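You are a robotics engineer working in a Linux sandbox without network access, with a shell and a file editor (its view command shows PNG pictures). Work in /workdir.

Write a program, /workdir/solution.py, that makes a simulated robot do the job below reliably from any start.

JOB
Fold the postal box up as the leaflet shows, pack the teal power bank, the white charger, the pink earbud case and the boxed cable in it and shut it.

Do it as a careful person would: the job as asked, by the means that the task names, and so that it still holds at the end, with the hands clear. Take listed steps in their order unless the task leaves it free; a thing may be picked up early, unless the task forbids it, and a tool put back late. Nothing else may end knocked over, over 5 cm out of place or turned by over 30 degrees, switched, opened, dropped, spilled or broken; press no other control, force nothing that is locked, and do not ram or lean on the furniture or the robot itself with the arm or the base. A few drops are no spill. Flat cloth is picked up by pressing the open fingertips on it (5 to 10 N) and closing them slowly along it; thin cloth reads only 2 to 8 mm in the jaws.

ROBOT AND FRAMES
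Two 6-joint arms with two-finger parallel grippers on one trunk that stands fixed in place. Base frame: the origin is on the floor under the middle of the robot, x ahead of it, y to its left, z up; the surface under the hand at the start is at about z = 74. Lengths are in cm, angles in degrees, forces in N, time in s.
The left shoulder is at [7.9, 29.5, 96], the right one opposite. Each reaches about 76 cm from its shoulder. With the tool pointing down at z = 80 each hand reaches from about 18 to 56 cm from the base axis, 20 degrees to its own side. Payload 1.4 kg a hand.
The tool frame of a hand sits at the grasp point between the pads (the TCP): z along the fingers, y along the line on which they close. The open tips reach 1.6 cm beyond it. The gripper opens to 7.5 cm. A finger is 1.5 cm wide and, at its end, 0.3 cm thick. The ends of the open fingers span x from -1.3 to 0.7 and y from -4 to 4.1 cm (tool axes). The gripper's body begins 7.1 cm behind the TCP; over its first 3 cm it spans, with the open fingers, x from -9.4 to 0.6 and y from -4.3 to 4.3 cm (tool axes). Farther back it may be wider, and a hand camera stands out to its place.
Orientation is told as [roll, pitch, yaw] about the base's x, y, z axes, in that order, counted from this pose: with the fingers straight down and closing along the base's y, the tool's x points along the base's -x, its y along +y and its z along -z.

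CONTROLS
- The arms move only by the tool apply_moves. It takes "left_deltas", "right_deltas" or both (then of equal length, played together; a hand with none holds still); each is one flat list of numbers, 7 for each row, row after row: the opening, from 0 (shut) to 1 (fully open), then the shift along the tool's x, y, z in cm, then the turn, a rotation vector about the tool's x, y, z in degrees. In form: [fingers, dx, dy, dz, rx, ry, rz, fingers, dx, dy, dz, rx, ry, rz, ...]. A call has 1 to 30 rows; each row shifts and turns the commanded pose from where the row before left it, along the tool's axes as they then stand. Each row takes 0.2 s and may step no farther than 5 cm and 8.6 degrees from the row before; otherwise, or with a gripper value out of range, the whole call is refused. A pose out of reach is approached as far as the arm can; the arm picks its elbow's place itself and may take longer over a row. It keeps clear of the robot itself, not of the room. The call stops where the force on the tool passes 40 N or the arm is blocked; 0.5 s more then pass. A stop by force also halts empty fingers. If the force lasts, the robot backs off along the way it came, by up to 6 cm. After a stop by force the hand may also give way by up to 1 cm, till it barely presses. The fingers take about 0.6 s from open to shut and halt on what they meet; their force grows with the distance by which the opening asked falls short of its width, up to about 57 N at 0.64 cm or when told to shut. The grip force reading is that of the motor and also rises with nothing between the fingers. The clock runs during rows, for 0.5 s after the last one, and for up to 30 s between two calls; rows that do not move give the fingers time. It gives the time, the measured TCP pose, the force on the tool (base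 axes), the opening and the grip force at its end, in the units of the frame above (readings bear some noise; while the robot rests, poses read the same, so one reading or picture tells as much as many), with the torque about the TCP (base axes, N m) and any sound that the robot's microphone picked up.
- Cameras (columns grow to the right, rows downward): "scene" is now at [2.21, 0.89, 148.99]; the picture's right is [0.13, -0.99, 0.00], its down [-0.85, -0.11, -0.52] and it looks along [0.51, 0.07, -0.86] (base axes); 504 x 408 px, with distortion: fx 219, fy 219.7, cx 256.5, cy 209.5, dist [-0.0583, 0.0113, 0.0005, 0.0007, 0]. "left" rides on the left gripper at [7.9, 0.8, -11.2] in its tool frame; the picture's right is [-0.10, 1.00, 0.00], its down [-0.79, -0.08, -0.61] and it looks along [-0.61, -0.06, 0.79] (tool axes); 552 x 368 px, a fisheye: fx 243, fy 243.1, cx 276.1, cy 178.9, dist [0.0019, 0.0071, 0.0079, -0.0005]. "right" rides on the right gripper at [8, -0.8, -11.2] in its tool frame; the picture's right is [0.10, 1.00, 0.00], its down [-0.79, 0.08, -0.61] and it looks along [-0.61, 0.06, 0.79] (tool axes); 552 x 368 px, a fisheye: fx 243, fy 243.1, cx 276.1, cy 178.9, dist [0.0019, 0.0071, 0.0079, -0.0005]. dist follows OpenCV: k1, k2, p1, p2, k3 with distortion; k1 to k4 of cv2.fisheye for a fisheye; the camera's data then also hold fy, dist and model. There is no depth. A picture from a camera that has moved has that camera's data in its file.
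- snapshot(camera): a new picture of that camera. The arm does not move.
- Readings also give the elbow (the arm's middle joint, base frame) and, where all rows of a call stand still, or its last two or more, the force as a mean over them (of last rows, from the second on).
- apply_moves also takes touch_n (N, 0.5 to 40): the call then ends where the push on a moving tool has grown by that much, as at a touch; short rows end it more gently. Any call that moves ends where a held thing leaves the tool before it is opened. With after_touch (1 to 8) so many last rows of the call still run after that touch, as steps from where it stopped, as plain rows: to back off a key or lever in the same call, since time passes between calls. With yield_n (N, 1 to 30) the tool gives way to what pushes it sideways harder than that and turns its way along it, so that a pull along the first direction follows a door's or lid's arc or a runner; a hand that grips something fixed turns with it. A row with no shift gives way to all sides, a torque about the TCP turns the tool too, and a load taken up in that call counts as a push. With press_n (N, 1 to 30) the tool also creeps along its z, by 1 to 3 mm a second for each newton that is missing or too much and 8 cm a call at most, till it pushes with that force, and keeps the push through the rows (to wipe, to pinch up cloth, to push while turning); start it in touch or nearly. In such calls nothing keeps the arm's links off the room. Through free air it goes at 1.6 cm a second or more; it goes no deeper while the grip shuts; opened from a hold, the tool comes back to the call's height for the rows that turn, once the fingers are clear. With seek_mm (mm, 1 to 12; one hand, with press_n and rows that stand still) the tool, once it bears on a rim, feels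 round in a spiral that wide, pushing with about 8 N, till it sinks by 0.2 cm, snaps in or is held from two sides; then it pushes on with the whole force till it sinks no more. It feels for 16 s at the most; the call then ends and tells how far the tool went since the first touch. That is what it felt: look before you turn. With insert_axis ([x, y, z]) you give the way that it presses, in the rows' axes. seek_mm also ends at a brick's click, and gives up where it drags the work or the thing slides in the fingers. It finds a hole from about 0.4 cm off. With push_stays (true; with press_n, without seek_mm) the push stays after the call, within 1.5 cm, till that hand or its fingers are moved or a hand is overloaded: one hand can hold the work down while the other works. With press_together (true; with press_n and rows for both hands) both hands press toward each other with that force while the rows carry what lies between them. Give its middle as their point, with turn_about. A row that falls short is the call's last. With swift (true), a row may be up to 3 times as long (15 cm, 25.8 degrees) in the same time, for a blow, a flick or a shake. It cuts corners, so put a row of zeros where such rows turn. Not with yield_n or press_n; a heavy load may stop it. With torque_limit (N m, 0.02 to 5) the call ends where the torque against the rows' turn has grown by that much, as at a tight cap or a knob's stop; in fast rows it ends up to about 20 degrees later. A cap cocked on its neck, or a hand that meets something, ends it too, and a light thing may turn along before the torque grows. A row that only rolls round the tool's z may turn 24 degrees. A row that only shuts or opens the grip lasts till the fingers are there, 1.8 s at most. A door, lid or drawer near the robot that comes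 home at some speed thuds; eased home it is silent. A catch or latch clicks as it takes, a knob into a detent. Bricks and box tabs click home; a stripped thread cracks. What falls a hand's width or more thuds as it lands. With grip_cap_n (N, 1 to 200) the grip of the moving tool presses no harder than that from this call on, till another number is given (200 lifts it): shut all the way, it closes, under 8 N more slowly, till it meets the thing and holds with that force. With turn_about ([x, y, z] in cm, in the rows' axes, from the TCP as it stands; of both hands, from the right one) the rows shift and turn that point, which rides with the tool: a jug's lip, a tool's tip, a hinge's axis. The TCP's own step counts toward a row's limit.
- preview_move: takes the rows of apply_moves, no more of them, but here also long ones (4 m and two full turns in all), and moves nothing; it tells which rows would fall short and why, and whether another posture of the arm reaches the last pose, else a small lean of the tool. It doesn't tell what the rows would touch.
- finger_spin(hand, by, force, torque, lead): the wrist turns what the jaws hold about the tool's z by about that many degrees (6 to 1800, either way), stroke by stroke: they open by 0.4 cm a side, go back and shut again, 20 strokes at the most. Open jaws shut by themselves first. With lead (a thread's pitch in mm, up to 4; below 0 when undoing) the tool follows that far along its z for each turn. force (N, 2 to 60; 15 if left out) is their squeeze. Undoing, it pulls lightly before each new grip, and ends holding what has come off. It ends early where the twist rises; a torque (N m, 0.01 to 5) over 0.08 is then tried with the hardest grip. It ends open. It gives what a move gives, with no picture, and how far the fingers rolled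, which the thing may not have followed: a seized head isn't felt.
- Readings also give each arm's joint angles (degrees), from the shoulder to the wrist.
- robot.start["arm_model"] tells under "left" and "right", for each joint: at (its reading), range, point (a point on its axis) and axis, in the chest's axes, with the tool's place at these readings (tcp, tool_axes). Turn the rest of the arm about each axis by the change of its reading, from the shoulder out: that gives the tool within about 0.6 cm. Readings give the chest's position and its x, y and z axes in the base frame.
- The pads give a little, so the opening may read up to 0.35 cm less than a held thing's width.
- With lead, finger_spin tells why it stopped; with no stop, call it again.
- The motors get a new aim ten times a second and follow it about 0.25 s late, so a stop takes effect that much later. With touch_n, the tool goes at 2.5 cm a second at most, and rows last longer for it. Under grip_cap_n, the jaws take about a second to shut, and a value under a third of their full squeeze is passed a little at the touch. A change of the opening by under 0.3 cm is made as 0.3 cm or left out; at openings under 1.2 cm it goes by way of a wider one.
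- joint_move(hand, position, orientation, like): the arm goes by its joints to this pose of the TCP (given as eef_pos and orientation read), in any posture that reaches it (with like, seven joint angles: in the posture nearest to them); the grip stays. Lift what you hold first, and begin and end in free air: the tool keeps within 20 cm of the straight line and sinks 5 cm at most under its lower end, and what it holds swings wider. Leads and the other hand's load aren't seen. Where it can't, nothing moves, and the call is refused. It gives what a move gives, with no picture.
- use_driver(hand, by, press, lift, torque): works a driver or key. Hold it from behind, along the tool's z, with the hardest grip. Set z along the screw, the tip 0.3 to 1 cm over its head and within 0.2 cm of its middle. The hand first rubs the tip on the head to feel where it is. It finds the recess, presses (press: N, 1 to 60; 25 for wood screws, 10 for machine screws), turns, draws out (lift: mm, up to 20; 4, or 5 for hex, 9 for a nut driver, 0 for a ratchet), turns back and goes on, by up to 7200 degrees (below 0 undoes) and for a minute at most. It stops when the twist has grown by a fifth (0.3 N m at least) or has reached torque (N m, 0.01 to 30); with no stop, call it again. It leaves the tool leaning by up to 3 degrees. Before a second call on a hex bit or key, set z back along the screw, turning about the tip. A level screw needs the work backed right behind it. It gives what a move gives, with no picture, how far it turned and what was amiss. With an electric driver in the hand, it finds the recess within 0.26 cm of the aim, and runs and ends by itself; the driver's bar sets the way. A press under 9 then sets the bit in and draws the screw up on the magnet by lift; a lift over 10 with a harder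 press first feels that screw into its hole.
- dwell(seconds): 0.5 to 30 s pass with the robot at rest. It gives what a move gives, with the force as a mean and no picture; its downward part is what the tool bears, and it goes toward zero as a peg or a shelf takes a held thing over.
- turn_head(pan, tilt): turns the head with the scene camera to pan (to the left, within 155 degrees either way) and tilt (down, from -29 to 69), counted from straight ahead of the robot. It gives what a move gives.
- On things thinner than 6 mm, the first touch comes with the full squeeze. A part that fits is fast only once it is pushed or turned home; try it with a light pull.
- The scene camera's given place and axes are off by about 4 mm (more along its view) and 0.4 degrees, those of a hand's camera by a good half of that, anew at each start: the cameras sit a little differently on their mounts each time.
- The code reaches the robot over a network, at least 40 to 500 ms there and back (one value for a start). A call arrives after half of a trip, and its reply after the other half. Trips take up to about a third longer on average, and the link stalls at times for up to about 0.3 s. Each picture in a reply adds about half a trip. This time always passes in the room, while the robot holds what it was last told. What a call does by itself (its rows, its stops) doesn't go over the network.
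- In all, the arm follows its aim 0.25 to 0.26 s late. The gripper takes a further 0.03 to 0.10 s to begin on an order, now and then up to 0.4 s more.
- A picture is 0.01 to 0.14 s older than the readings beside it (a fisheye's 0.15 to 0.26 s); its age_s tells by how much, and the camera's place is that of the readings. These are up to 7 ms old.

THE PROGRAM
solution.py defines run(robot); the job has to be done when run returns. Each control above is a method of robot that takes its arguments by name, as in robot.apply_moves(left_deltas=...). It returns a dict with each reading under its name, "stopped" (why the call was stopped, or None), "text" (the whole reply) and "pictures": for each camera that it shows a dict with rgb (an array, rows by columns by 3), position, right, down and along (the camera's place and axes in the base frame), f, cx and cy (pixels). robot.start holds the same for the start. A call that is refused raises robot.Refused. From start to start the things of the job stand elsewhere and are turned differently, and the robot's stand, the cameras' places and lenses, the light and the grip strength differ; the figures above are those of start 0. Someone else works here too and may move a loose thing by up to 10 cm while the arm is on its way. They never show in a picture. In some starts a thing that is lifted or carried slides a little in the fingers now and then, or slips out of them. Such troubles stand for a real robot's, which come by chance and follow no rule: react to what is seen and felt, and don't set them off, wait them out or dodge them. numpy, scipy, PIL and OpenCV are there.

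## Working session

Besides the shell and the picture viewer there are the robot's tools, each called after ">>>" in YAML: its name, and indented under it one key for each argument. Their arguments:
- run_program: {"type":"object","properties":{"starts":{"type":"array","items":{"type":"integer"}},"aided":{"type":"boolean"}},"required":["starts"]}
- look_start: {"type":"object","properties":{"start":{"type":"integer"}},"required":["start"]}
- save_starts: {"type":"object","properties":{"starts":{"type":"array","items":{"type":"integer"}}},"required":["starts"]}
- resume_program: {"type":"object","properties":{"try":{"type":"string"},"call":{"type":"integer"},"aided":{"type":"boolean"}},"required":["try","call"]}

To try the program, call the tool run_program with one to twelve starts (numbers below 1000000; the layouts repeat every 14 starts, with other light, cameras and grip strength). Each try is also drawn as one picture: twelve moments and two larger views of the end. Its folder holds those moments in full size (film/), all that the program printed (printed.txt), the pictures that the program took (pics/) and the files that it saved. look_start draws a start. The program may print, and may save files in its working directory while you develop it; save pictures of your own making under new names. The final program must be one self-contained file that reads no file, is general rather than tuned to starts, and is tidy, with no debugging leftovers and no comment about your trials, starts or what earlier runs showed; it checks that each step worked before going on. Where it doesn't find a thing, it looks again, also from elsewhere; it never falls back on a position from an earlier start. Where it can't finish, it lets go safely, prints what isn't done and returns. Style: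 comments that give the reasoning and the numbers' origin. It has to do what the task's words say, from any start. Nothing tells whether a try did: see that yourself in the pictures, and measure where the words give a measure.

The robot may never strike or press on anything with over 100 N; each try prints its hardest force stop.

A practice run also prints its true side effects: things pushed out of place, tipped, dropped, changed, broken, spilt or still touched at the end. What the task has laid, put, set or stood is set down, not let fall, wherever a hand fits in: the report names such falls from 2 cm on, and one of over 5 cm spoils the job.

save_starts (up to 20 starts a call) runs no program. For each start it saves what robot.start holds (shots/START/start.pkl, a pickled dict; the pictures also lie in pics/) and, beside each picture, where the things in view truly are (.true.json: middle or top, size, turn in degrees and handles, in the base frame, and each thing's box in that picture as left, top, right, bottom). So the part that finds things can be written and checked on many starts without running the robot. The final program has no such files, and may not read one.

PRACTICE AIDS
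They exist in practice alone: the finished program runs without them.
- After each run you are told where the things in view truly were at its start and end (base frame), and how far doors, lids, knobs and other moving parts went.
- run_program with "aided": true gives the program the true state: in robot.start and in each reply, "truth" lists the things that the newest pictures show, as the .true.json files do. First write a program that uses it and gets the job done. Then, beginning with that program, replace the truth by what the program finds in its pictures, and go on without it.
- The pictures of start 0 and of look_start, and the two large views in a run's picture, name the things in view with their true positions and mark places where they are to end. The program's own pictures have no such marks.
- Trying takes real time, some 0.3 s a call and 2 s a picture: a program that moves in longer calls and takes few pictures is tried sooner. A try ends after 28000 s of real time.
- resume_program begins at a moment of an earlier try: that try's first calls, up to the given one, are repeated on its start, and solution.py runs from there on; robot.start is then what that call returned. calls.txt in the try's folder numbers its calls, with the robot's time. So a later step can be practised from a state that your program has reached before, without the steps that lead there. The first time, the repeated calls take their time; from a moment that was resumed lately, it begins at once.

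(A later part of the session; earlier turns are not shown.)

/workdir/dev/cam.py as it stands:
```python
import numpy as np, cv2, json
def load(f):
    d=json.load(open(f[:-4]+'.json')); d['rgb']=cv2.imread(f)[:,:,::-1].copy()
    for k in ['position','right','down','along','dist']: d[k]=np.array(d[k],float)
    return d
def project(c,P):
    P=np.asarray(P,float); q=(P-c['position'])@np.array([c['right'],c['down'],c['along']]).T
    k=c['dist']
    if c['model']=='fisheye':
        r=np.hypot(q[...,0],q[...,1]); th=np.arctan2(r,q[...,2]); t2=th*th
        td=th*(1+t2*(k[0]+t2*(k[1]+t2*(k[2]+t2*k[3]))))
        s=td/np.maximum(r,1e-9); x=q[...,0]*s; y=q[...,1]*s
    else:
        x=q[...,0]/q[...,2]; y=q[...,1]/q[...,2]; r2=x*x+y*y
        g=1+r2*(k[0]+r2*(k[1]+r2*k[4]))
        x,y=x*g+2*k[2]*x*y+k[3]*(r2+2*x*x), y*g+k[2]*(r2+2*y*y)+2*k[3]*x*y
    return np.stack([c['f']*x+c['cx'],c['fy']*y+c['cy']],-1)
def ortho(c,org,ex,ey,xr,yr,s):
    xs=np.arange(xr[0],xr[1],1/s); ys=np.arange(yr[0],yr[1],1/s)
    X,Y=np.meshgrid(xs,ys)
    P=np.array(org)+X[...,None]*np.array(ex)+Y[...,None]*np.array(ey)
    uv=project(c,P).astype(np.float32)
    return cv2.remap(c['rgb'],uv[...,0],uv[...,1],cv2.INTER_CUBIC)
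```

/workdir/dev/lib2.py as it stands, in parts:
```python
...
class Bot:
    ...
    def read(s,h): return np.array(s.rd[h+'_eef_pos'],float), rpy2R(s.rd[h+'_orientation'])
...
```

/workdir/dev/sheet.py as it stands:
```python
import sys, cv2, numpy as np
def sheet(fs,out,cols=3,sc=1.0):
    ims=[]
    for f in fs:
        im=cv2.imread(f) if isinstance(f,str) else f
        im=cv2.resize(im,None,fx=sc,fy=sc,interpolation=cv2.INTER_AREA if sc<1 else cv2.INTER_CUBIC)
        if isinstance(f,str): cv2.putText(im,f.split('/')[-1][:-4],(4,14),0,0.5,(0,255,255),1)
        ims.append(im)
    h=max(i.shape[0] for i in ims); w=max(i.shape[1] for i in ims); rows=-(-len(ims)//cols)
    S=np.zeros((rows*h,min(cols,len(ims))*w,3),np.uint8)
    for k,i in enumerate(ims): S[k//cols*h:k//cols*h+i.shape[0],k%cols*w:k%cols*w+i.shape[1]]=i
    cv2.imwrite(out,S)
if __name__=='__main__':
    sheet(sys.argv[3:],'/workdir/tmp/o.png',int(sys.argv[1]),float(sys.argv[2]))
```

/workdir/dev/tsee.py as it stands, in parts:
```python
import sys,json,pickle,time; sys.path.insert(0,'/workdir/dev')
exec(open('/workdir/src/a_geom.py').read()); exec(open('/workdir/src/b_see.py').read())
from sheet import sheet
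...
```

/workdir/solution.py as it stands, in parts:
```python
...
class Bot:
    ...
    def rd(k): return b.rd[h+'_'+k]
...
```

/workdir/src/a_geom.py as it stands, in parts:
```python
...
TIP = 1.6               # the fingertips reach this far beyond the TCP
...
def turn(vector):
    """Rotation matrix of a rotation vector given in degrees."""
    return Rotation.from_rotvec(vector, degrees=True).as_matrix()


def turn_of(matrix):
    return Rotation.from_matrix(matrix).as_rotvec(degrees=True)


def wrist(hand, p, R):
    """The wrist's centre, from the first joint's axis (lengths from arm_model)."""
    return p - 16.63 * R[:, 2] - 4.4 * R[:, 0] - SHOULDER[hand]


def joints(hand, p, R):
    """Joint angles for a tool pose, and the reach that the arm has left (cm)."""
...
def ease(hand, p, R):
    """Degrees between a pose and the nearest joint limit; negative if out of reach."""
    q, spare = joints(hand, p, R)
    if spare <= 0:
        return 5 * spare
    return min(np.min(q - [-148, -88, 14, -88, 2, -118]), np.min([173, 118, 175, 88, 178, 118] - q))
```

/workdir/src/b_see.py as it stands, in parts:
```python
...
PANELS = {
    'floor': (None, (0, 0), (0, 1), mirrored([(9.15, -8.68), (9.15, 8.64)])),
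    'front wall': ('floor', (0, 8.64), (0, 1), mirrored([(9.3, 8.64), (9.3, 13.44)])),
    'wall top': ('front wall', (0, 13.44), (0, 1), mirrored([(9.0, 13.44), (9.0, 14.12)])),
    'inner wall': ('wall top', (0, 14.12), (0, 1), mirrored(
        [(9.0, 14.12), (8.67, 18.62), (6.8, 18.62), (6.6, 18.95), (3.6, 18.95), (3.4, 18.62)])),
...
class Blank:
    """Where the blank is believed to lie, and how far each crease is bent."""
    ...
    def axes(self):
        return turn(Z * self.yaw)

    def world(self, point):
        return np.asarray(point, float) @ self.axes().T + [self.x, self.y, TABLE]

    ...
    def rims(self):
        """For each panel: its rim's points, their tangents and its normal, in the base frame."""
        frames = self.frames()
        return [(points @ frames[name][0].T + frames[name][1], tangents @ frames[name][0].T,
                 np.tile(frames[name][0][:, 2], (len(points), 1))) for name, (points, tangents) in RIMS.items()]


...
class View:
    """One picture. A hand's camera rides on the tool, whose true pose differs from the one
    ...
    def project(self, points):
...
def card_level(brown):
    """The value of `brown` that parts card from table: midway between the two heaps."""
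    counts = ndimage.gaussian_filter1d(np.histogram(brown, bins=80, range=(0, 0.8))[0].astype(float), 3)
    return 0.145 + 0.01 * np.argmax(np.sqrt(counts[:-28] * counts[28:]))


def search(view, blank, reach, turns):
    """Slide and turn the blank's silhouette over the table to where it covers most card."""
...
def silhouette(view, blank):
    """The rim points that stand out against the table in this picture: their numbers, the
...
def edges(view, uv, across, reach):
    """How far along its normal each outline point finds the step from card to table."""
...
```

View /workdir/tmp/o.png

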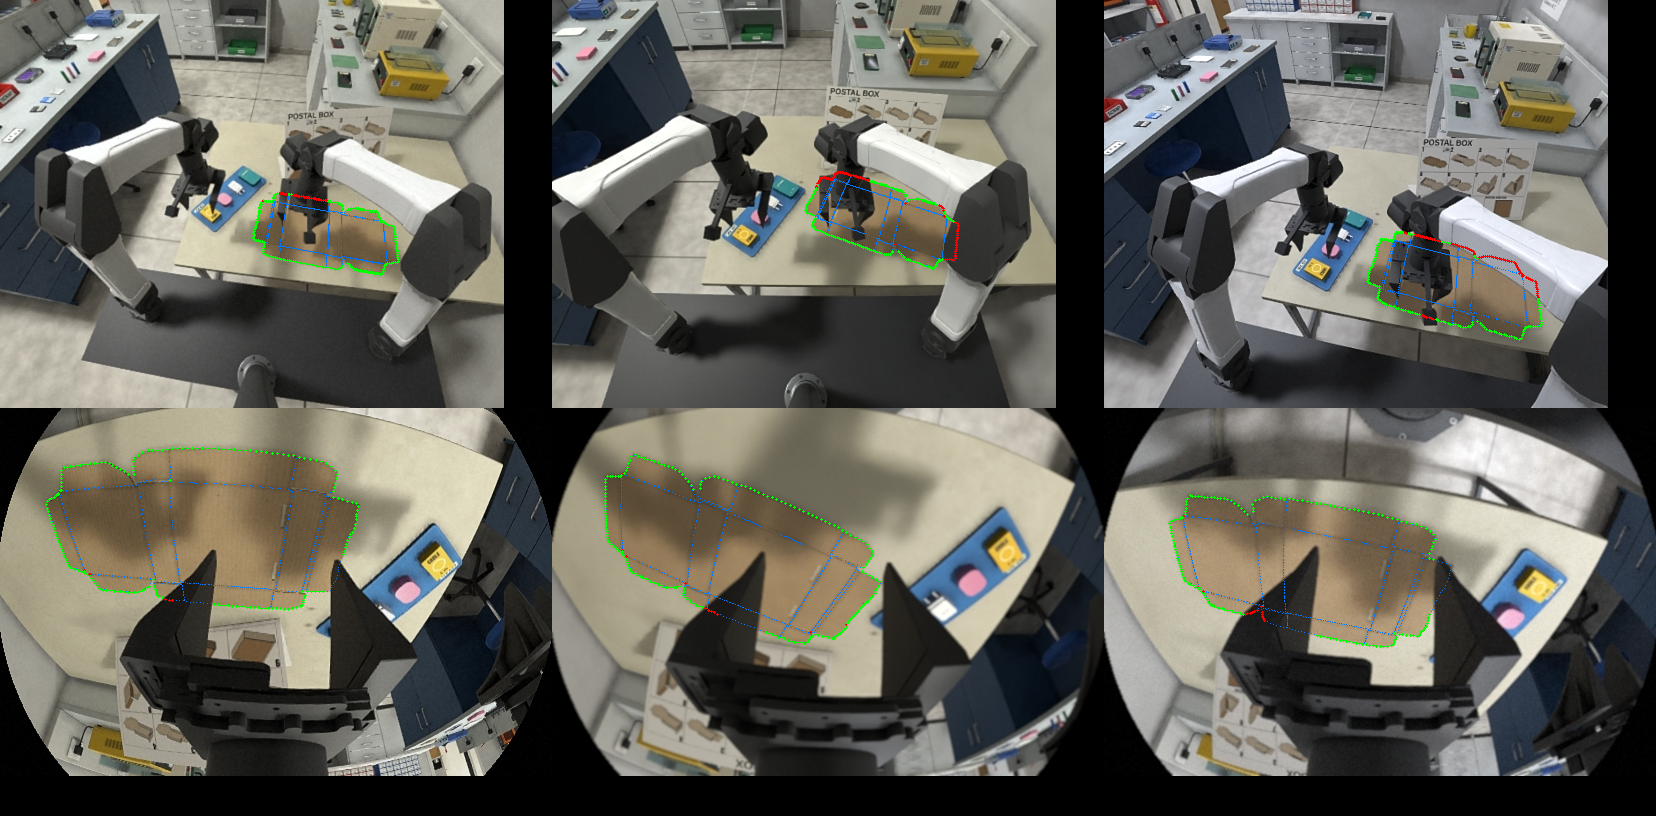

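```bash
cd /workdir; python - <<'E'
import re
s=open('src/b_see.py').read()
s=s.replace('''    return 0.145 + 0.01 * np.argmax(np.sqrt(counts[:-28] * counts[28:]))''','''    pairs = np.sqrt(counts[:-28] * counts[28:])
    peaks = np.flatnonzero((pairs == ndimage.maximum_filter1d(pairs, 9)) & (pairs >= 0.4 * pairs.max()))
    return 0.145 + 0.01 * peaks[-1]     # the floor and the table make a greyer pair''')
open('src/b_see.py','w').write(s)
E
python dev/tsee.py | sed -n '4p;7p'; cat > tmp/a.py <<'E'
import sys; sys.path.insert(0,'dev')
from cam import *
from sheet import sheet
ims=[]; s=3.6
for i in range(14):
    c=load(f'shots/{i}/pics/000_scene.png')
    im=ortho(c,[0,0,74],[0,-1,0],[-1,0,0],(-45,65),(-85,-5),s)[:,:,::-1].copy()
    P=lambda x,y:(int((45-y)*s),int((85-x)*s))
    for y in(30,-30): cv2.circle(im,P(6,y),int(53*s),(0,0,255),1)
    for x in range(10,81,10):
        for y in range(-60,41,10): cv2.circle(im,P(x,y),2 if (x,y)==(40,-10) else 1,(255,0,0),-1)
    cv2.putText(im,str(i),(3,16),0,0.6,(0,255,255),2); ims.append(im)
sheet(ims,'tmp/o.png',4)
E
python tmp/a.py
```

```text
3 area 473 search [-0.2 -0.4 -2. ] fit [-0.29 -0.33 -0.79] 0.60 | hand [-0.2   0.09 -0.86] [-1.7 -1.6 -2.4] [-0.02 -0.11 -0.14] 0.9 0.22
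6 area 968 search [-0.3  0.5  1. ] fit [-0.32  0.32  0.46] 0.84 | hand [-0.27  0.62  0.4 ] [-1.2  3.3  0.2] [-0.01 -0.07  0.09] 0.9 0.22
```

View /workdir/tmp/o.png

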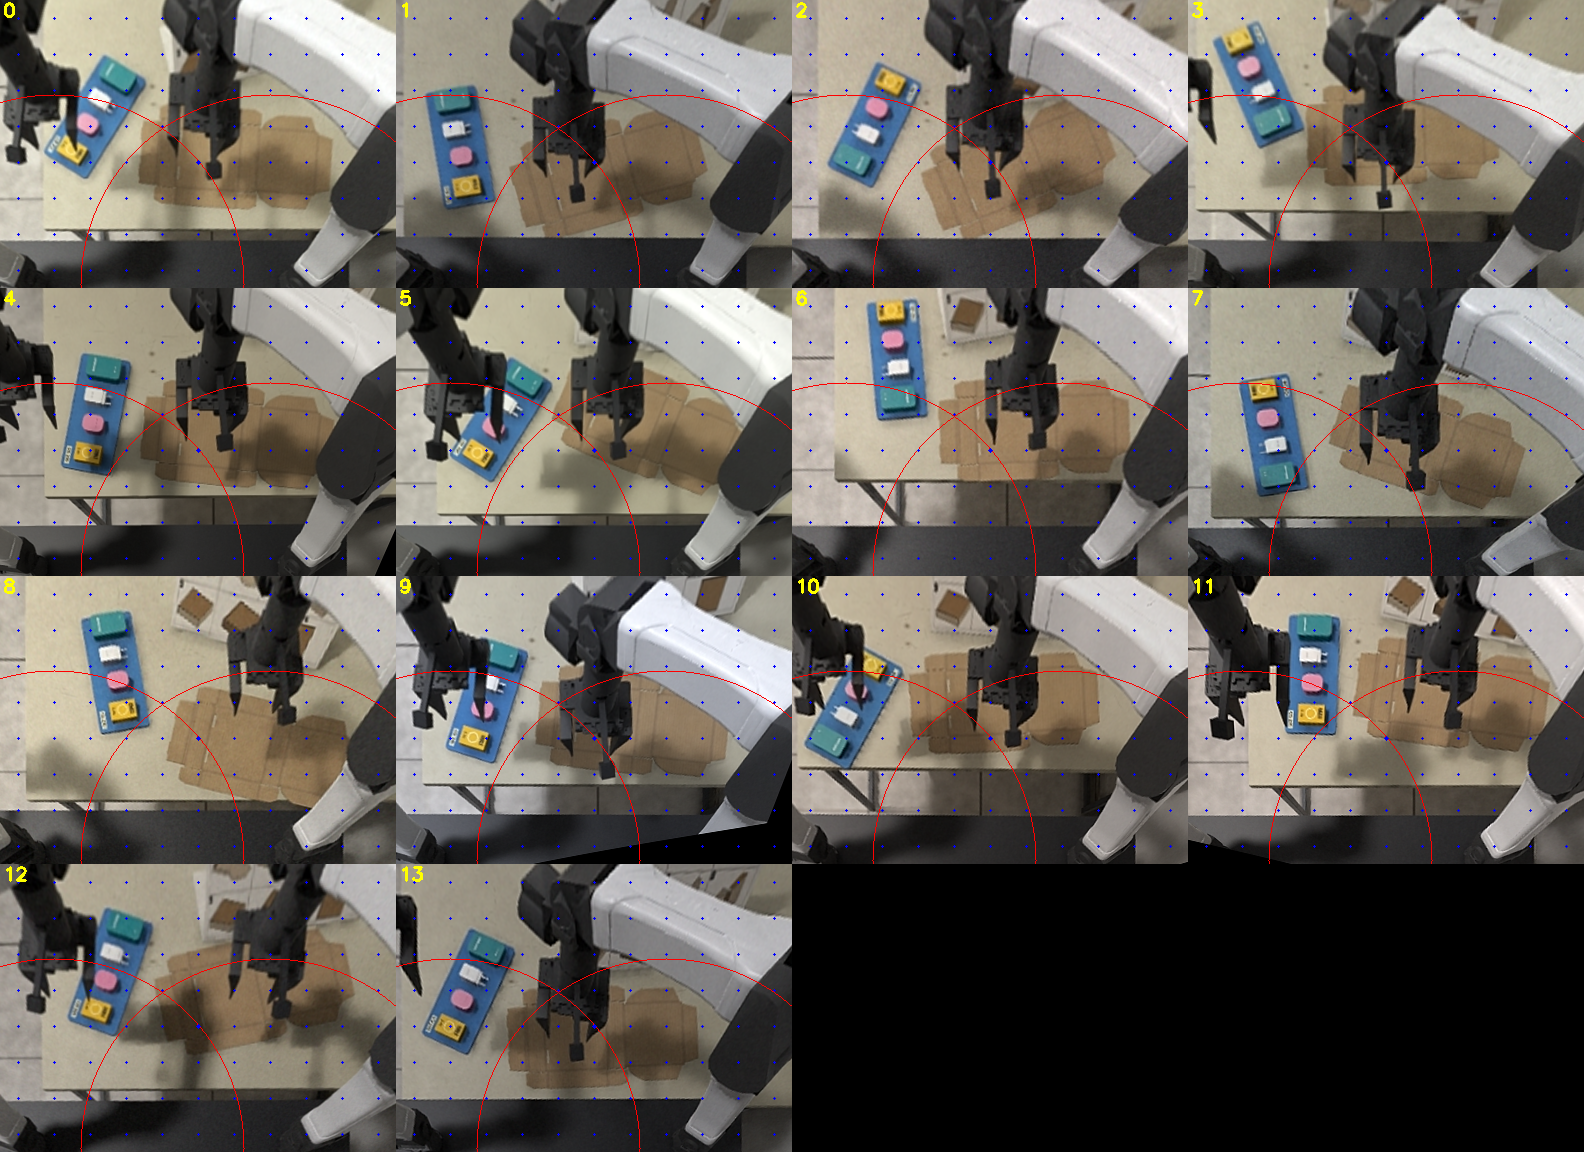

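```bash
cd /workdir; cat > tmp/a.py <<'E'
exec(open('src/a_geom.py').read()); exec(open('src/b_see.py').read())
def hand(n,s,phi,psi):
    y=s*n; R=np.c_[np.cross(y,-Z),y,-Z]; return turn(np.cross(n,Z)*phi)@turn(n*psi)@R
def score(h,B,name,s,psi,t,top):
    _,cr,out,_=PANELS[name]; n=np.array([*out,0.]); m=99
    for phi,d,w in((-3,1.6,7.4),(top,2.2,6),(top,3,3),(0,4.5,7.4),(top,5,4)):
        R=B.axes()@hand(n,s,phi,psi); a=B.world(np.array([*cr,-0.8])-n*d+np.cross(n,Z)*t)
        p=a-R@[0,-s*w/2,TIP]; q,sp=joints(h,p,R); m=min(m,ease(h,p,R),sp*4)
    return m
for yc,yaw in((-15,0),(-15,-15),(-15,15),(-8,0)):
  print('y',yc,'yaw',yaw)
  for h,name in(('right','near side'),('right','far side'),('right','near wing'),('right','far wing'),('right','tuck'),('right','inner wall'),('left','inner wall')):
    out=f'{h[0]} {name:11s}'
    for xc in(36,39,42,45,48):
        B=Blank(xc,yc,yaw); T=(-2,0,2) if 'wing' in name else (-5,0,5)
        c=[(min(score(h,B,name,s,psi,t,35),8)-abs(psi)*0.15-abs(t)*0.1,s,psi,t) for s in(1,-1) for psi in(-20,-10,0,10,20) for t in T]
        b=max(c); out+=f' | {score(h,B,name,*b[1:],35):4.0f} s{b[1]:+d} p{b[2]:+3d} t{b[3]:+d}'
    print(out)
E
python tmp/a.py
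```

```text
y -15 yaw 0
r near side   |   18 s+1 p +0 t+0 |   12 s+1 p +0 t+0 |    9 s+1 p +0 t-5 |    9 s-1 p-10 t+0 |    6 s-1 p-20 t+5
r far side    |    9 s+1 p +0 t+0 |   11 s+1 p +0 t+0 |   13 s+1 p +0 t+0 |    7 s+1 p +0 t+5 |   -5 s+1 p+10 t+5
r near wing   |   18 s+1 p +0 t+0 |   17 s+1 p +0 t+0 |   11 s+1 p +0 t+0 |    7 s+1 p+10 t-2 |    2 s+1 p+20 t-2
r far wing    |   31 s+1 p +0 t+0 |   27 s+1 p +0 t+0 |   16 s+1 p +0 t+0 |    9 s-1 p +0 t+0 |   -3 s-1 p +0 t-2
r tuck        |   52 s-1 p +0 t+0 |   48 s-1 p +0 t+0 |   37 s-1 p +0 t+0 |   26 s-1 p +0 t+0 |   15 s-1 p +0 t+0
r inner wall  |   25 s+1 p +0 t+0 |   16 s+1 p +0 t+0 |   22 s+1 p +0 t-5 |   13 s+1 p +0 t-5 |   17 s+1 p-10 t-5
l inner wall  |   -1 s-1 p-20 t-5 |   -4 s+1 p-20 t-5 |  -10 s-1 p-20 t-5 |  -13 s-1 p-20 t-5 |  -17 s-1 p-20 t-5
y -15 yaw -15
r near side   |   22 s+1 p +0 t+0 |   16 s+1 p +0 t+0 |    9 s+1 p +0 t+0 |   10 s+1 p-10 t+0 |   11 s+1 p-20 t+0
r far side    |   30 s-1 p +0 t+0 |   18 s-1 p +0 t+0 |   17 s-1 p +0 t+5 |   10 s+1 p+10 t+5 |   10 s+1 p+10 t+5
r near wing   |    8 s-1 p +0 t+0 |   14 s+1 p +0 t+0 |   21 s+1 p +0 t+0 |   15 s+1 p +0 t+0 |    9 s+1 p +0 t+0
r far wing    |   14 s+1 p +0 t+0 |   20 s+1 p +0 t+0 |   26 s+1 p +0 t+0 |   30 s+1 p +0 t+0 |   19 s+1 p +0 t+0
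r tuck        |   47 s-1 p +0 t+0 |   53 s-1 p +0 t+0 |   51 s-1 p +0 t+0 |   45 s-1 p +0 t+0 |   40 s-1 p +0 t+0
r inner wall  |   16 s+1 p +0 t+0 |   18 s+1 p +0 t-5 |    9 s+1 p +0 t-5 |   10 s+1 p-10 t-5 |   12 s+1 p-20 t-5
l inner wall  |   13 s+1 p-20 t-5 |    8 s+1 p-20 t-5 |    3 s+1 p-20 t-5 |   -4 s+1 p-20 t-5 |  -12 s+1 p-20 t-5
y -15 yaw 15
r near side   |   17 s+1 p +0 t+0 |   11 s+1 p +0 t+0 |    8 s-1 p-10 t+0 |    5 s-1 p-20 t+5 |   -8 s-1 p +0 t-5
r far side    |   24 s+1 p +0 t+0 |   21 s+1 p +0 t+0 |    9 s+1 p +0 t+0 |   -3 s+1 p +0 t+0 |  -17 s+1 p +0 t+0
r near wing   |   11 s-1 p +0 t+0 |    9 s-1 p+10 t+0 |    8 s+1 p+10 t+2 |    6 s+1 p+20 t+0 |   -6 s+1 p+10 t+2
r far wing    |   17 s+1 p +0 t+0 |   10 s-1 p +0 t+0 |    9 s-1 p-10 t+0 |    0 s-1 p-20 t-2 |  -15 s-1 p-20 t-2
r tuck        |   31 s-1 p +0 t+0 |   20 s-1 p +0 t+0 |    9 s-1 p +0 t+0 |   14 s-1 p +0 t+5 |   17 s-1 p+10 t+5
r inner wall  |   36 s+1 p +0 t+0 |   28 s+1 p +0 t+0 |   19 s+1 p +0 t+0 |   11 s+1 p +0 t+0 |   19 s+1 p +0 t-5
l inner wall  |   -4 s-1 p-20 t+0 |   -9 s-1 p-20 t-5 |  -10 s-1 p-20 t-5 |  -15 s-1 p-20 t-5 |  -22 s-1 p-20 t-5
y -8 yaw 0
r near side   |   13 s+1 p +0 t+0 |   11 s+1 p +0 t-5 |    9 s+1 p-10 t-5 |    8 s-1 p-10 t-5 |    6 s-1 p-20 t+0
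r far side    |   14 s-1 p +0 t+0 |   13 s-1 p +0 t+5 |   10 s+1 p +0 t+5 |    8 s+1 p+20 t+5 |   -5 s+1 p+20 t+5
r near wing   |   18 s+1 p +0 t+0 |   17 s+1 p +0 t+0 |   11 s+1 p +0 t+0 |    4 s+1 p +0 t-2 |   -5 s+1 p +0 t-2
r far wing    |   25 s+1 p +0 t+0 |   32 s+1 p +0 t+0 |   20 s+1 p +0 t+0 |    9 s+1 p +0 t+0 |   -3 s-1 p +0 t+2
r tuck        |   53 s-1 p +0 t+0 |   50 s-1 p +0 t+0 |   46 s-1 p +0 t+0 |   35 s-1 p +0 t+0 |   23 s-1 p +0 t+0
r inner wall  |   17 s+1 p +0 t-5 |   10 s+1 p +0 t-5 |   13 s+1 p-10 t-5 |   17 s+1 p-20 t-5 |   10 s+1 p-20 t-5
l inner wall  |   11 s+1 p-10 t-5 |    8 s+1 p-10 t-5 |   16 s+1 p-20 t-5 |    9 s+1 p-20 t-5 |    2 s+1 p-20 t-5
```

```bash
cd /workdir; cat > src/c_move.py <<'E'

# ---------------------------------------------------------------- the arms

class Trouble(Exception):
    """A step that could not be done."""


class Arms:
    """Moves the hands to true poses. The readings come from the motors and are some degrees
    off, so each hand carries a correction that its camera keeps up to date."""

    def __init__(self, robot):
        self.robot, self.reply = robot, dict(robot.start)
        self.aimed = {hand: self.read(hand) for hand in SHOULDER}
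        self.opening = {hand: min(self.get(hand, 'gripper_width'), SPAN) for hand in SHOULDER}
        self.skew = {hand: np.zeros(3) for hand in SHOULDER}     # in the arm's upright plane
        self.slip = {hand: np.zeros(3) for hand in SHOULDER}

    def get(self, hand, reading):
        return np.array(self.reply[f'{hand}_{reading}'], float)

    def read(self, hand):
        angles = self.get(hand, 'orientation')
        return self.get(hand, 'eef_pos'), Rotation.from_euler('xyz', angles, degrees=True).as_matrix() @ DOWN

    @staticmethod
    def plane(hand, p, R):
        w = wrist(hand, p, R)
        return turn(Z * np.degrees(np.arctan2(w[1], w[0])))

    def true(self, hand, pose=None):
        p, R = pose or self.read(hand)
        return p + self.slip[hand], turn(self.plane(hand, p, R) @ self.skew[hand]) @ R

    def goal(self, hand):
        """The true pose that the hand was last sent to."""
        return self.true(hand, self.aimed[hand])

    def tip(self, hand):
        p, R = self.true(hand)
        return p + TIP * R[:, 2]

    def view(self, hand):
        picture = self.robot.snapshot(camera=hand)['pictures'][hand]
        tool = self.read(hand)
        return View(picture, tool, self.get(hand, 'gripper_width'),
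                    self.plane(hand, *tool) @ self.skew[hand], self.slip[hand])

    def learn(self, hand, view):
        self.skew[hand], self.slip[hand] = self.plane(hand, *view.tool).T @ view.skew, view.slip.copy()

    def move(self, paths, step=4.5, angle=8.3, still=0, **options):
        """Play lists of (position, axes, opening) waypoints, one list a hand. Gives None,
        or why the move ended early."""
        rows = {hand: [] for hand in paths}
        for k in range(max(map(len, paths.values()))):
            legs, count = {}, 1
            for hand, path in paths.items():
                p, R, opening = path[min(k, len(path) - 1)]
                # the gripper ignores or rounds up changes under 0.3 cm
                if opening is not None and (abs(opening - self.opening[hand]) > 0.305 or opening == 0):
                    self.opening[hand] = float(np.clip(opening, 0, SPAN))
                R = turn(-self.plane(hand, p, R) @ self.skew[hand]) @ R
                legs[hand] = p - self.slip[hand] - self.aimed[hand][0], turn_of(self.aimed[hand][1].T @ R)
                count = max(count, int(np.ceil(np.linalg.norm(legs[hand][0]) / step - 1e-6)),
                            int(np.ceil(np.linalg.norm(legs[hand][1]) / angle - 1e-6)))
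            for hand, (shift, spin) in legs.items():
                for _ in range(count):
                    p, R = self.aimed[hand]
                    rows[hand].append([self.opening[hand] / SPAN, *(R.T @ shift / count), *(spin / count)])
                    self.aimed[hand] = p + shift / count, R @ turn(spin / count)
        for hand in paths:
            rows[hand] += [[self.opening[hand] / SPAN, 0, 0, 0, 0, 0, 0]] * still
        for first in range(0, len(rows[hand]), 30):
            deltas = {hand + '_deltas': [float(x) for row in rows[hand][first:first + 30] for x in row] for hand in rows}
            self.reply.update(self.robot.apply_moves(**deltas, **options))
            short = [line for line in self.reply['text'].split('\n') if 'out of reach' in line]
            if self.reply['stopped'] or short:
                # the robot now counts its rows from where the hands have got to
                for hand in paths:
                    self.aimed[hand] = self.read(hand)
                log('   STOP', (self.reply['stopped'] or short[0]).replace('the force on the tool changed by as much as was asked', 'touch')[:150]) if 'as much as' not in str(self.reply['stopped']) else 0  #D
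                return self.reply['stopped'] or short[0]
        return None

    def shift(self, hand, by, opening=None, **options):
        p, R = self.goal(hand)
        return self.move({hand: [(p + by, R, opening)]}, **options)

    def route(self, hand, p, R, opening, clear):
        """Waypoints to a pose that keep the fingertips `clear` cm over the table on the way."""
        p0, R0 = self.goal(hand)
        rise = [max(0., TABLE + clear - (q + TIP * S[:, 2])[2]) * Z for q, S in ((p0, R0), (p, R))]
        path = [(p0 + rise[0], R0, None)]
        rolls = [joints(hand, q, S)[0][5] for q, S in ((p0, R0), (p, R))]
        if abs(rolls[0] - rolls[1]) > 100:
            # the shortest turn might run into the last joint's stop
            middle = (p0 + rise[0] + p + rise[1]) / 2
            spin = np.mean(rolls) * (-1 if hand == 'right' else 1)
            path.append((middle, self.plane(hand, middle, DOWN) @ turn(Z * spin) @ DOWN, opening))
        return path + [(p + rise[1], R, opening), (p, R, opening)]

    def travel(self, hand, p, R, opening, clear=9.):
        return self.move({hand: self.route(hand, p, R, opening, clear)})

E
cat > src/d_crease.py <<'E'

# ---------------------------------------------------------------- creasing

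def springs_back_to(peak):
    """Where a crease comes to rest after a bend to `peak` degrees (measured on this card)."""
    return max(0., 0.57 * (peak - 10))


def straddle(out, side, roll, lean=0.):
    """Tool axes with the jaws across a crease whose flap points along `out`: rolled inward
    about the crease by `roll`, leaning along it by `lean`; `side` picks the outer finger."""
    y = side * out
    return turn(np.cross(out, Z) * roll) @ turn(out * lean) @ np.c_[np.cross(Z, y), y, -Z]


def stroke_plan(length, inset, start, end, first_roll, most_roll):
    """(flap angle, roll, opening) steps of one stroke. The inner fingertip stands `inset`
    behind the crease. The flap's edge sticks to the outer finger's pad until the two meet at
    about 60 degrees; from there on it slides, and closing the jaws folds the flap further."""
    def chord(angle):
        x = length * cos(angle) + CARD / 2 * sin(angle) + inset
        z = length * sin(angle) - CARD / 2 * (1 + cos(angle))
        return np.hypot(x, z), np.degrees(np.arctan2(z, x))

    size, slope = chord(start)
    up_pad, steps = size * sin(slope - first_roll), []
    for angle in np.linspace(start, end, int(abs(end - start) / 2) + 2):
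        size, slope = chord(angle)
        roll = slope - np.degrees(np.arcsin(min(up_pad / size, 1.)))
        if angle - first_roll > 75 or angle - most_roll > 58:
            roll = min(most_roll, max(roll, angle - 85))
        elif roll > most_roll:
            break
        if angle - roll < 90:
            steps.append((angle, roll, size * cos(slope - roll)))
        else:
            steps.append((angle, roll, (inset * sin(angle) + CARD / 2 * (1 + cos(angle))) / sin(angle - roll)))
    return steps


class Job:
    def __init__(self, robot):
        self.robot, self.arms, self.blank = robot, Arms(robot), None

    def find_blank(self):
        view = View(self.robot.snapshot(camera='scene')['pictures']['scene'])
        if self.blank is None:
            blank, _ = search(view, Blank(43, -13, 0), 16, range(-30, 31, 3))
        else:
            blank, _ = search(view, self.blank, 12, range(-12, 13, 4))
        self.blank, share = fit(view, blank, reaches=(5, 3, 3))
        seen('scene', view, self.blank, share)  #D

    def look(self, hand, loose=None, first=False):
        """Place the blank afresh, as the hand's own camera sees it."""
        view = self.arms.view(hand)
        if first:
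            blank, share = fit(view, self.blank, loose, 0.6, 0.5, 4., (28, 20, 14, 9, 5, 3, 3))
        else:
            near, _ = search(view, self.blank, 4, (-4, 0, 4))
            blank, share = fit(view, near, loose, reaches=(20, 14, 9, 5, 3, 3))
        seen(hand, view, blank, share, loose)  #D
        self.blank = blank
        self.arms.learn(hand, view)
        return share

    def press(self, hand, place, depth, force):
        """Sink the commanded pose `place(depth)` until the hand pushes down with `force`."""
        stiffness = 30.     # N/cm; the arm gives 10 to 40, with its posture
        for _ in range(7):
            felt = self.arms.get(hand, 'ft_force')[2]
            if abs(felt - force) < 3.5:
                break
            more = float(np.clip((force - felt) / stiffness, -0.6, 0.6))
            depth += more
            if self.arms.move({hand: [place(depth)]}, step=0.4):
                raise Trouble('the hand was stopped while pressing')
            if felt > 5:
                stiffness = np.clip((self.arms.get(hand, 'ft_force')[2] - felt) / more, 14, 50)
        return depth

    def stroke(self, name, crease, length, peak, along, side, lean, hand='right', most_roll=35., force=23.):
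        """Bend one flap further, with one hand."""
        arms, out = self.arms, np.array([*PANELS[name][2], 0.])
        axis = np.cross(out, Z)

        def place(inset, roll, opening, depth):
            """The pose with the inner fingertip `inset` behind the crease, `depth` into the card."""
            R = self.blank.axes() @ straddle(out, side, roll, lean)
            heel = np.array([0, -side * (opening / 2 + 0.28), TIP])
            spot = np.array([*crease, CARD - depth]) + axis * along - out * (inset + 0.28)
            return self.blank.world(spot) - R @ heel, R, opening

        def setup():
            start = self.blank.bent[name]
            reach, height = length * cos(start) + CARD / 2 * sin(start), length * sin(start)
            inset = 1.7 if height < 0.35 else min(6.6 - reach, length + 0.5)
            # the outer fingertip has to get under the edge: to the table, if need be
            roll = np.degrees((np.clip(height - 0.9, 0, 0.7) - CARD) / SPAN)
            return start, height, inset, roll

        start, height, inset, roll = setup()
        arms.travel(hand, *place(inset, roll, SPAN, -height - 3), clear=max(7, height + 3))
        self.look(hand, {name: 8.})
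        start, height, inset, roll = setup()
        arms.move({hand: [place(inset, roll, SPAN, -height - 1), place(inset, roll, SPAN, -1)]}, step=1.5)
        arms.move({hand: [place(inset, roll, SPAN, 0.1)]}, step=0.3)
        depth = self.press(hand, lambda depth: place(inset, roll, SPAN, depth), 0.1, force if height < 0.6 else 15)
        note = f'{name} from {start:.1f} d{inset:.1f} z{depth:.1f}'  #D
        if height < 0.6:
            stride, last = 1.2, 0
            for _ in range(7):
                push, twist = (self.blank.axes().T @ arms.get(hand, k) for k in ('ft_force', 'ft_torque'))
                inner = 0.5 - (100 * twist @ axis - TIP * push @ out) / (max(push[2], 5) * SPAN)
                note += f' ({roll:.1f} {inner:.2f} {push[2]:.0f})'  #D
                if 0.4 < inner < 0.8:
                    break
                way = 1 if inner < 0.6 else -1
                stride /= 2 if way == -last or 0.2 < inner < 0.9 else 1
                roll, last = roll + way * stride, way
                depth += np.radians(way * stride) * SPAN / 2 + np.clip((force - push[2]) / 40, -0.3, 0.3)
                arms.move({hand: [place(inset, roll, SPAN, depth)]})
        first = height < 0.35
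        steps = stroke_plan(length, inset, start, peak, roll, 24. if first else most_roll)
        bite = np.linspace(0.3, 1.2 if first else 0.5, len(steps))
        arms.move({hand: [place(inset, roll, w, depth) for w in np.linspace(SPAN, steps[0][2] - bite[0], 3)[1:]]}, still=1)
        if not first:
            depth = self.press(hand, lambda depth: place(inset, roll, arms.opening[hand], depth), depth, force)
        say = lambda: f" [{tell(name)} w{arms.get(hand, 'gripper_width'):.2f} g{arms.get(hand, 'grip_force'):.0f} F{(self.blank.axes().T @ arms.get(hand, 'ft_force')) @ out:.0f},{arms.get(hand, 'ft_force')[2]:.0f}]"  #D
        note += say()  #D
        path, last = [], steps[0]
        for k, (angle, roll, opening) in enumerate(steps):
            if roll - last[1] > 6 or last[2] - opening > 0.35 or k == len(steps) - 1:
                path.append(place(inset - bite[k], roll, opening - bite[k], depth))
                last = steps[k]
                if k == len(steps) - 1 or len(path) == 3 and not first:
                    arms.move({hand: path})
                    note += f' {angle:.0f}/{roll:.0f}' + say()  #D
                    depth += np.clip((force - arms.get(hand, 'ft_force')[2]) / 20, -0.5, 0.5)
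                    path = []
        held = arms.get(hand, 'grip_force') > 2
        arms.move({hand: [place(inset, roll, (SPAN + opening) / 2, depth / 2), place(inset, roll, SPAN, 0),
                          place(inset, roll, SPAN, -1.5), place(inset, roll / 2, SPAN, -length - 1.5)]}, step=2.5)
        self.blank.bent[name] = max(start, springs_back_to(angle) if held else 0.)
        log(note, '->', tell(name), f'expect {self.blank.bent[name]:.1f}')  #D

E
cat > src/y_dev.py <<'E'

np.set_printoptions(suppress=True, linewidth=200)
TRUTH = {}; DEV = {'n': 0, 'draw': True, 'quiet': False}
def log(*a): print(*a)
def tname(n):
    return {'tuck': 'lid flap', 'floor': ''}.get(n, n.replace('near', 'right').replace('far', 'left').replace('wing', 'lid wing'))
def tell(*names):
    return ','.join(f"{TRUTH[tname(n)]['now']:.0f}" if tname(n) in TRUTH else '?' for n in names)
def tall(tag=''):
    b = TRUTH.get('postal box')
    log('  ', tag, b and (b['centre'], round(b['yaw'] % 360 - 180), b['tilt']), {n: round(TRUTH[tname(n)]['now']) for n in PANELS if tname(n) in TRUTH and abs(TRUTH[tname(n)]['now']) > 1})
class Spy:
    def __init__(s, r): s.r = r; s.start = r.start; s.Refused = r.Refused; s.take(r.start); s.calls = 0
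    def take(s, rd):
        tr = rd.get('truth') or []
        for t in tr['things'] if isinstance(tr, dict) else tr: TRUTH[t['name'].replace('postal box ', '')] = t
        for l in rd.get('text', '').split('\n'):
            if 'sound' in l or 'click' in l or 'thud' in l: log('   HEARD', l[:100])
        return rd
    def __getattr__(s, k):
        def f(**kw):
            s.calls += 1
            return s.take(getattr(s.r, k)(**kw))
        return f
def drawn(view, blank):
    im = view.rgb[:, :, ::-1].astype(np.uint8).copy()
    for p, _, _ in blank.rims():
        for q in view.project(p):
            if abs(q).max() < 2000: cv2.circle(im, (int(round(q[0])), int(round(q[1]))), 0, (255, 120, 0), -1)
    keep, face, uv, ac = silhouette(view, blank); miss, found = edges(view, uv, ac, 3)
    for q, m, f in zip(uv, miss, found): cv2.circle(im, (int(round(q[0])), int(round(q[1]))), 1, (0, 255, 0) if f and abs(m) < 1.5 else (0, 0, 255), -1)
    return im
def seen(cam, view, blank, share, loose=None):
    import pickle
    DEV['n'] += 1; b = TRUTH.get('postal box')
    err = (np.array([blank.x, blank.y, blank.yaw]) - [*b['centre'][:2], b['yaw'] % 360 - 180]).round(1) if b else ''
    if not DEV['quiet'] or share < 0.6:
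        log(f"  v{DEV['n']} {cam[0]} {share:.2f} at {blank.x:.1f},{blank.y:.1f},{blank.yaw:.0f} err{err}", *([view.skew.round(1), view.slip.round(1)] if view.tool else []),
            *[f'{n} {blank.bent[n]:.0f}/{tell(n)}' for n in loose or {}])
    if DEV['draw']:
        cv2.imwrite(f"v{DEV['n']:03d}.jpg", drawn(view, blank))
        pickle.dump(dict(picture=view.picture, tool=view.tool, opening=view.opening, skew=view.skew, slip=view.slip, blank=vars(blank), loose=loose,
                         truth={n: TRUTH[tname(n)]['now'] for n in PANELS if tname(n) in TRUTH}, box=b), open(f"v{DEV['n']:03d}.pkl", 'wb'))
def from_truth(job):
    for c in ('scene', 'left', 'right'): job.robot.snapshot(camera=c)
    b = TRUTH['postal box']
    job.blank = Blank(*b['centre'][:2], b['yaw'] % 360 - 180, {n: TRUTH[tname(n)]['now'] if tname(n) in TRUTH else 0. for n in PANELS})

E
cat > mk.sh <<'E'
#!/bin/bash
# mk.sh experiment.py : builds solution.py from the parts and an experiment
cd /workdir; cat src/[a-x]_*.py src/y_dev.py $1 > solution.py; python -m py_compile solution.py
E
chmod +x mk.sh; cat > tmp/e.py <<'E'
def run(robot):
    job = Job(Spy(robot)); job.find_blank(); job.look('right', first=True)
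    for name, crease, L, peak, along, side in (('near side', (-9.15, 0), 4.85, 135, 0, 1), ('far side', (9.15, 0), 4.85, 135, 0, 1)):
        for k in range(5):
            job.stroke(name, crease, L, peak, along, side, 0)
            if TRUTH[tname(name)]['now'] > 66: break
    tall()
E
./mk.sh tmp/e.py; python - <<'E'
exec(open('/workdir/solution.py').read())
for a in ((4.85,1.7,0,135,-2,24),(4.85,1.85,11,135,-2,35),(4.85,2.2,26,135,3,35),(4.85,3,42,135,3,35),(4.85,4,58,135,3,35),(3.96,4.4,58,162,3,35)):
    s=stroke_plan(*a); print(a,[tuple(np.round(x,1).tolist()) for x in s[::max(1,len(s)//5)]+s[-1:]])
E
```

```text
(4.85, 1.7, 0, 135, -2, 24) [(0.0, -2.0, 6.6), (6.0, 2.4, 6.5), (11.9, 6.8, 6.5), (17.9, 11.3, 6.5), (23.8, 15.7, 6.4), (29.8, 20.2, 6.4), (33.8, 23.2, 6.3)]
(4.85, 1.85, 11, 135, -2, 35) [(11.0, -2.0, 6.6), (20.8, 5.1, 6.5), (30.7, 12.2, 6.4), (40.5, 19.3, 6.3), (50.4, 26.5, 6.1), (60.2, 33.9, 5.9), (60.2, 33.9, 5.9)]
(4.85, 2.2, 26, 135, 3, 35) [(26.0, 3.0, 6.7), (33.9, 8.3, 6.6), (41.9, 13.7, 6.4), (49.8, 19.0, 6.3), (57.7, 24.4, 6.1), (65.6, 29.8, 5.9), (71.6, 33.9, 5.7)]
(4.85, 3, 42, 135, 3, 35) [(42.0, 3.0, 6.8), (59.8, 12.8, 6.3), (77.6, 22.2, 5.6), (95.4, 31.0, 4.7), (113.2, 35.0, 3.5), (131.0, 35.0, 2.3), (135.0, 35.0, 2.2)]
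(4.85, 4, 58, 135, 3, 35) [(58.0, 3.0, 6.9), (73.8, 9.2, 6.1), (89.6, 14.2, 5.2), (105.4, 20.4, 4.3), (121.2, 35.0, 3.7), (135.0, 35.0, 2.9)]
(3.96, 4.4, 58, 162, 3, 35) [(58.0, 3.0, 6.8), (77.6, 9.1, 5.9), (97.2, 13.0, 4.8), (116.9, 31.9, 4.1), (136.5, 35.0, 3.1), (156.1, 35.0, 2.1), (162.0, 35.0, 1.7)]
```

>>> run_program:
  starts: [0]
  aided: true

```text
start 0: the program ran to its end; ended at 146 s after 131 calls; force stops 0; side effects: none; picture: runs/032_start0/film.png
truly, at the start (base frame, cm): postal box middle [42.1, -12.9, 74.1], turned 176.0 degrees; teal power bank middle [62.7, 11.8, 75.7], turned 148.0 degrees; postal box inside top [42.0, -13.1, 74.3], turned 176.0 degrees; white charger middle [55.9, 16.0, 75.7], turned 148.0 degrees; pink earbud case middle [49.6, 20.0, 75.7], turned 148.0 degrees; boxed cable middle [42.8, 24.2, 75.6], turned 148.0 degrees; postal box right side middle [30.5, -12.1, 74.1], turned to 0.0 degrees (shut 90.0, open 0.0); postal box right front ear middle [31.3, -0.9, 74.1], turned to -0.0 degrees (shut 90.0, open 0.0); postal box front wall middle [42.8, -1.8, 74.1], turned to -0.0 degrees (shut 90.0, open 0.0); postal box wall top middle [43.0, 0.9, 74.1], turned to -0.0 degrees (shut 90.0, open 0.0); postal box inner wall middle [43.2, 3.6, 74.1], turned to 0.0 degrees (shut 90.0, open 0.0); postal box right back ear middle [29.8, -23.1, 74.1], turned to 0.0 degrees (shut 90.0, open 0.0); postal box back wall middle [41.3, -23.9, 74.1], turned to -0.0 degrees (shut 90.0, open 0.0); work tray middle [52.9, 18.4, 74.3], turned 148.0 degrees; postal box left side middle [53.6, -13.7, 74.1], turned to 0.0 degrees (shut 90.0, open 0.0); postal box left front ear middle [54.4, -2.5, 74.1], turned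 to -0.0 degrees (shut 90.0, open 0.0)
truly, at the end (base frame, cm): postal box middle [41.7, -13.1, 74.1], turned 177.0 degrees; teal power bank middle [62.7, 11.8, 75.7], turned 148.0 degrees; postal box inside top [41.7, -13.3, 74.3], turned 177.0 degrees; white charger middle [55.9, 16.0, 75.7], turned 148.0 degrees; pink earbud case middle [49.6, 20.0, 75.7], turned 148.0 degrees; boxed cable middle [42.8, 24.2, 75.6], turned 148.0 degrees; postal box left side middle [53.3, -13.6, 74.4], turned to 5.7 degrees (shut 90.0, open 0.0); postal box left back ear middle [52.8, -24.6, 74.4], turned to 1.2 degrees (shut 90.0, open 0.0); postal box left front ear middle [53.7, -2.4, 74.4], turned to 0.5 degrees (shut 90.0, open 0.0); postal box back wall middle [41.2, -24.2, 74.2], turned to 0.0 degrees (shut 90.0, open 0.0); postal box front wall middle [42.2, -2.0, 74.2], turned to 0.5 degrees (shut 90.0, open 0.0); postal box wall top middle [42.3, 0.7, 74.2], turned to -0.1 degrees (shut 90.0, open 0.0); box leaflet middle [73.4, -21.8, 87.3], turned -76.0 degrees; postal box inner wall middle [42.5, 3.4, 74.2], turned to -0.1 degrees (shut 90.0, open 0.0); postal box left lid wing middle [51.3, -35.5, 74.2], turned to 0.3 degrees (shut 90.0, open 0.0); postal box right side middle [30.2, -12.6, 74.7], turned to 13.9 degrees (shut 90.0, open 0.0)
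truly, parts that move: postal box right side turns from 90 (shut) to 0 (open) degrees: 0 at the start, 0 to 36.6 on the way, 13.9 at the end; postal box right front ear turns from 90 (shut) to 0 (open) degrees: -0 at the start, -0 to 0.2 on the way, 0.2 at the end; postal box front wall turns from 90 (shut) to 0 (open) degrees: -0 at the start, -0 to 0.8 on the way, 0.5 at the end; postal box wall top turns from 90 (shut) to 0 (open) degrees: -0 at the start, -0.1 to -0 on the way, -0.1 at the end; postal box inner wall turns from 90 (shut) to 0 (open) degrees: 0 at the start, -0.1 to 0 on the way, -0.1 at the end; postal box right back ear turns from 90 (shut) to 0 (open) degrees: 0 at the start, 0 to 0.3 on the way, 0.2 at the end; postal box back wall turns from 90 (shut) to 0 (open) degrees: -0 at the start, -0 to 0.2 on the way, 0 at the end; postal box left side turns from 90 (shut) to 0 (open) degrees: 0 at the start, -0.4 to 5.7 on the way, 5.7 at the end
.5 0.23 22) (-1.4 0.28 22) [1 w6.51 g16 F8,26] 32/24 [0 w5.16 g0 F-4,23] -> 0 expect 0.0
  v4 r 0.82 at 42.6,-13.1,-4 err[ 0.4 -0.1 -0.3] [ 2.6 -3.3 -2.5] [-0.2  0.2  0.4] near side -2/0
near side from -1.9 d1.7 z0.3 (-2.1 0.39 23) (-1.5 0.89 23) (-1.8 0.83 22) (-1.9 0.39 23) (-1.8 0.38 22) (-1.8 0.39 24) (-1.8 0.44 24) [1 w6.32 g2 F8,24] 32/23 [3 w5.24 g0 F-2,20] -> 3 expect 0.0
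  v5 r 0.82 at 42.6,-13.2,-4 err[ 0.4 -0.1 -0.5] [ 2.7 -3.1 -2.4] [-0.2  0.2  0.4] near side 2/3
near side from 1.5 d1.7 z0.6 (-2.1 0.25 25) (-1.5 0.52 26) [3 w6.35 g7 F8,26] 35/24 [7 w5.13 g0 F-4,24] -> 7 expect 1.5
  v6 r 0.76 at 42.6,-13.3,-5 err[ 0.3 -0.  -0.5] [ 2.8 -3.1 -2.4] [-0.2  0.2  0.3] near side 5/7
near side from 4.9 d1.8 z0.4 (-2.1 0.05 22) (-0.9 1.04 21) (-1.5 0.53 23) [8 w6.37 g3 F7,24] 34/20 [30 w6.02 g5 F-1,22] 52/34 [10 w5.45 g0 F-5,18] -> 10 expect 4.9
  v7 r 0.69 at 42.3,-13.6,-4 err[ 0.5 -0.2  0.3] [ 2.6 -3.5 -2.5] [-0.2  0.2  0.4] near side 8/10
near side from 8.2 d1.8 z0.1 [11 w6.45 g9 F7,20] 38/20 [37 w5.91 g1 F-1,20] 58/35 [14 w5.37 g0 F-5,19] -> 14 expect 8.2
  v8 r 0.89 at 41.9,-13.7,-4 err[-0.1  0.   0.2] [-0.1 -5.1 -2.5] [-0.2  0.2  0.4] far side -1/0
far side from -1.4 d1.7 z1.7 (-2.1 -0.09 23) (-0.9 0.76 22) [1 w6.35 g3 F3,23] 30/23 [0 w5.24 g0 F-6,22] -> 0 expect 0.0
  v9 r 0.84 at 40.5,-13.8,-3 err[-1.6 -0.2  0.5] [-0.4 -5.4 -2.5] [-0.2  0.2  0.7] far side -9/0
far side from -9.4 d1.7 z0.9 (-2.1 -0.04 20) (-0.9 -0.04 23) (0.3 -0.03 21) (1.5 0.52 21) [0 w6.16 g0 F0,20] 20/24 [0 w5.13 g0 F-7,23] -> 0 expect 0.0
  v10 r 0.91 at 41.7,-13.5,-4 err[-0.7 -0.1  0.5] [-0.  -5.8 -2.5] [-0.2  0.2  0.7] far side 1/0
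far side from 0.6 d1.7 z1.2 (-2.1 -0.07 21) (-0.9 -0.08 20) (0.3 0.13 21) (1.5 1.01 22) (0.9 0.96 21) (0.3 0.16 21) (0.6 1.02 23) [2 w6.40 g7 F2,24] 30/23 [1 w5.10 g0 F-8,24] -> 1 expect 0.6
  v11 r 0.85 at 40.5,-13.5,-3 err[-1.5 -0.1 -0. ] [-0.1 -5.9 -2.6] [-0.2  0.2  1. ] far side -5/1
far side from -5.4 d1.7 z0.7 (-2.1 -0.05 21) (-0.9 -0.06 22) (0.3 -0.01 22) (1.5 0.11 20) (2.7 0.99 22) (2.1 0.93 19) (1.5 0.63 22) [0 w6.18 g0 F3,23] 24/24 [0 w5.16 g0 F-7,24] -> 0 expect 0.0
  v12 r 0.93 at 41.4,-13.3,-3 err[-0.6 -0.1  0. ] [ 0.1 -6.2 -2.5] [-0.2  0.2  0.9] far side 4/0
far side from 3.9 d1.7 z1.0 (-2.1 -0.08 21) (-0.9 -0.07 22) (0.3 0.06 21) (1.5 0.98 23) (0.9 0.96 21) (0.3 1.01 21) (-0.3 -0.07 23) [1 w6.53 g16 F4,22] 36/24 [6 w5.18 g0 F-5,20] -> 6 expect 3.9
    ([41.7, -13.1, 74.1], -3, 0) {'near side': 14, 'far side': 6, 'far back ear': 1}
```

```bash
cd /workdir; ls runs/032_start0 | head -8; python dev/sheet.py 3 1 runs/032_start0/v00{3,7,9}.jpg; head -8 runs/032_start0/printed.txt | cut -c1-250
```

```text
calls.txt
film
film.png
pics
printed.txt
solution.py
v001.jpg
v001.pkl
  v1 s 0.89 at 41.7,-12.8,-4 err[-0.4  0.1 -0.1]
  v2 r 0.97 at 42.6,-13.6,-4 err[ 0.5 -0.7 -0.1] [ 2.3 -4.1 -2.5] [-0.2  0.2  0.3]
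  v3 r 0.91 at 42.5,-12.9,-4 err[ 0.4 -0.   0.1] [ 2.6 -3.4 -2.5] [-0.2  0.2  0.3] near side -1/0
near side from -1.1 d1.7 z0.5 (-2.1 0.16 23) (-0.9 1.09 20) (-1.5 0.39 22) (-1.2 1.05 22) (-1.3 0.99 26) (-1.5 0.23 22) (-1.4 0.28 22) [1 w6.51 g16 F8,26] 32/24 [0 w5.16 g0 F-4,23] -> 0 expect 0.0
  v4 r 0.82 at 42.6,-13.1,-4 err[ 0.4 -0.1 -0.3] [ 2.6 -3.3 -2.5] [-0.2  0.2  0.4] near side -2/0
near side from -1.9 d1.7 z0.3 (-2.1 0.39 23) (-1.5 0.89 23) (-1.8 0.83 22) (-1.9 0.39 23) (-1.8 0.38 22) (-1.8 0.39 24) (-1.8 0.44 24) [1 w6.32 g2 F8,24] 32/23 [3 w5.24 g0 F-2,20] -> 3 expect 0.0
  v5 r 0.82 at 42.6,-13.2,-4 err[ 0.4 -0.1 -0.5] [ 2.7 -3.1 -2.4] [-0.2  0.2  0.4] near side 2/3
near side from 1.5 d1.7 z0.6 (-2.1 0.25 25) (-1.5 0.52 26) [3 w6.35 g7 F8,26] 35/24 [7 w5.13 g0 F-4,24] -> 7 expect 1.5
```

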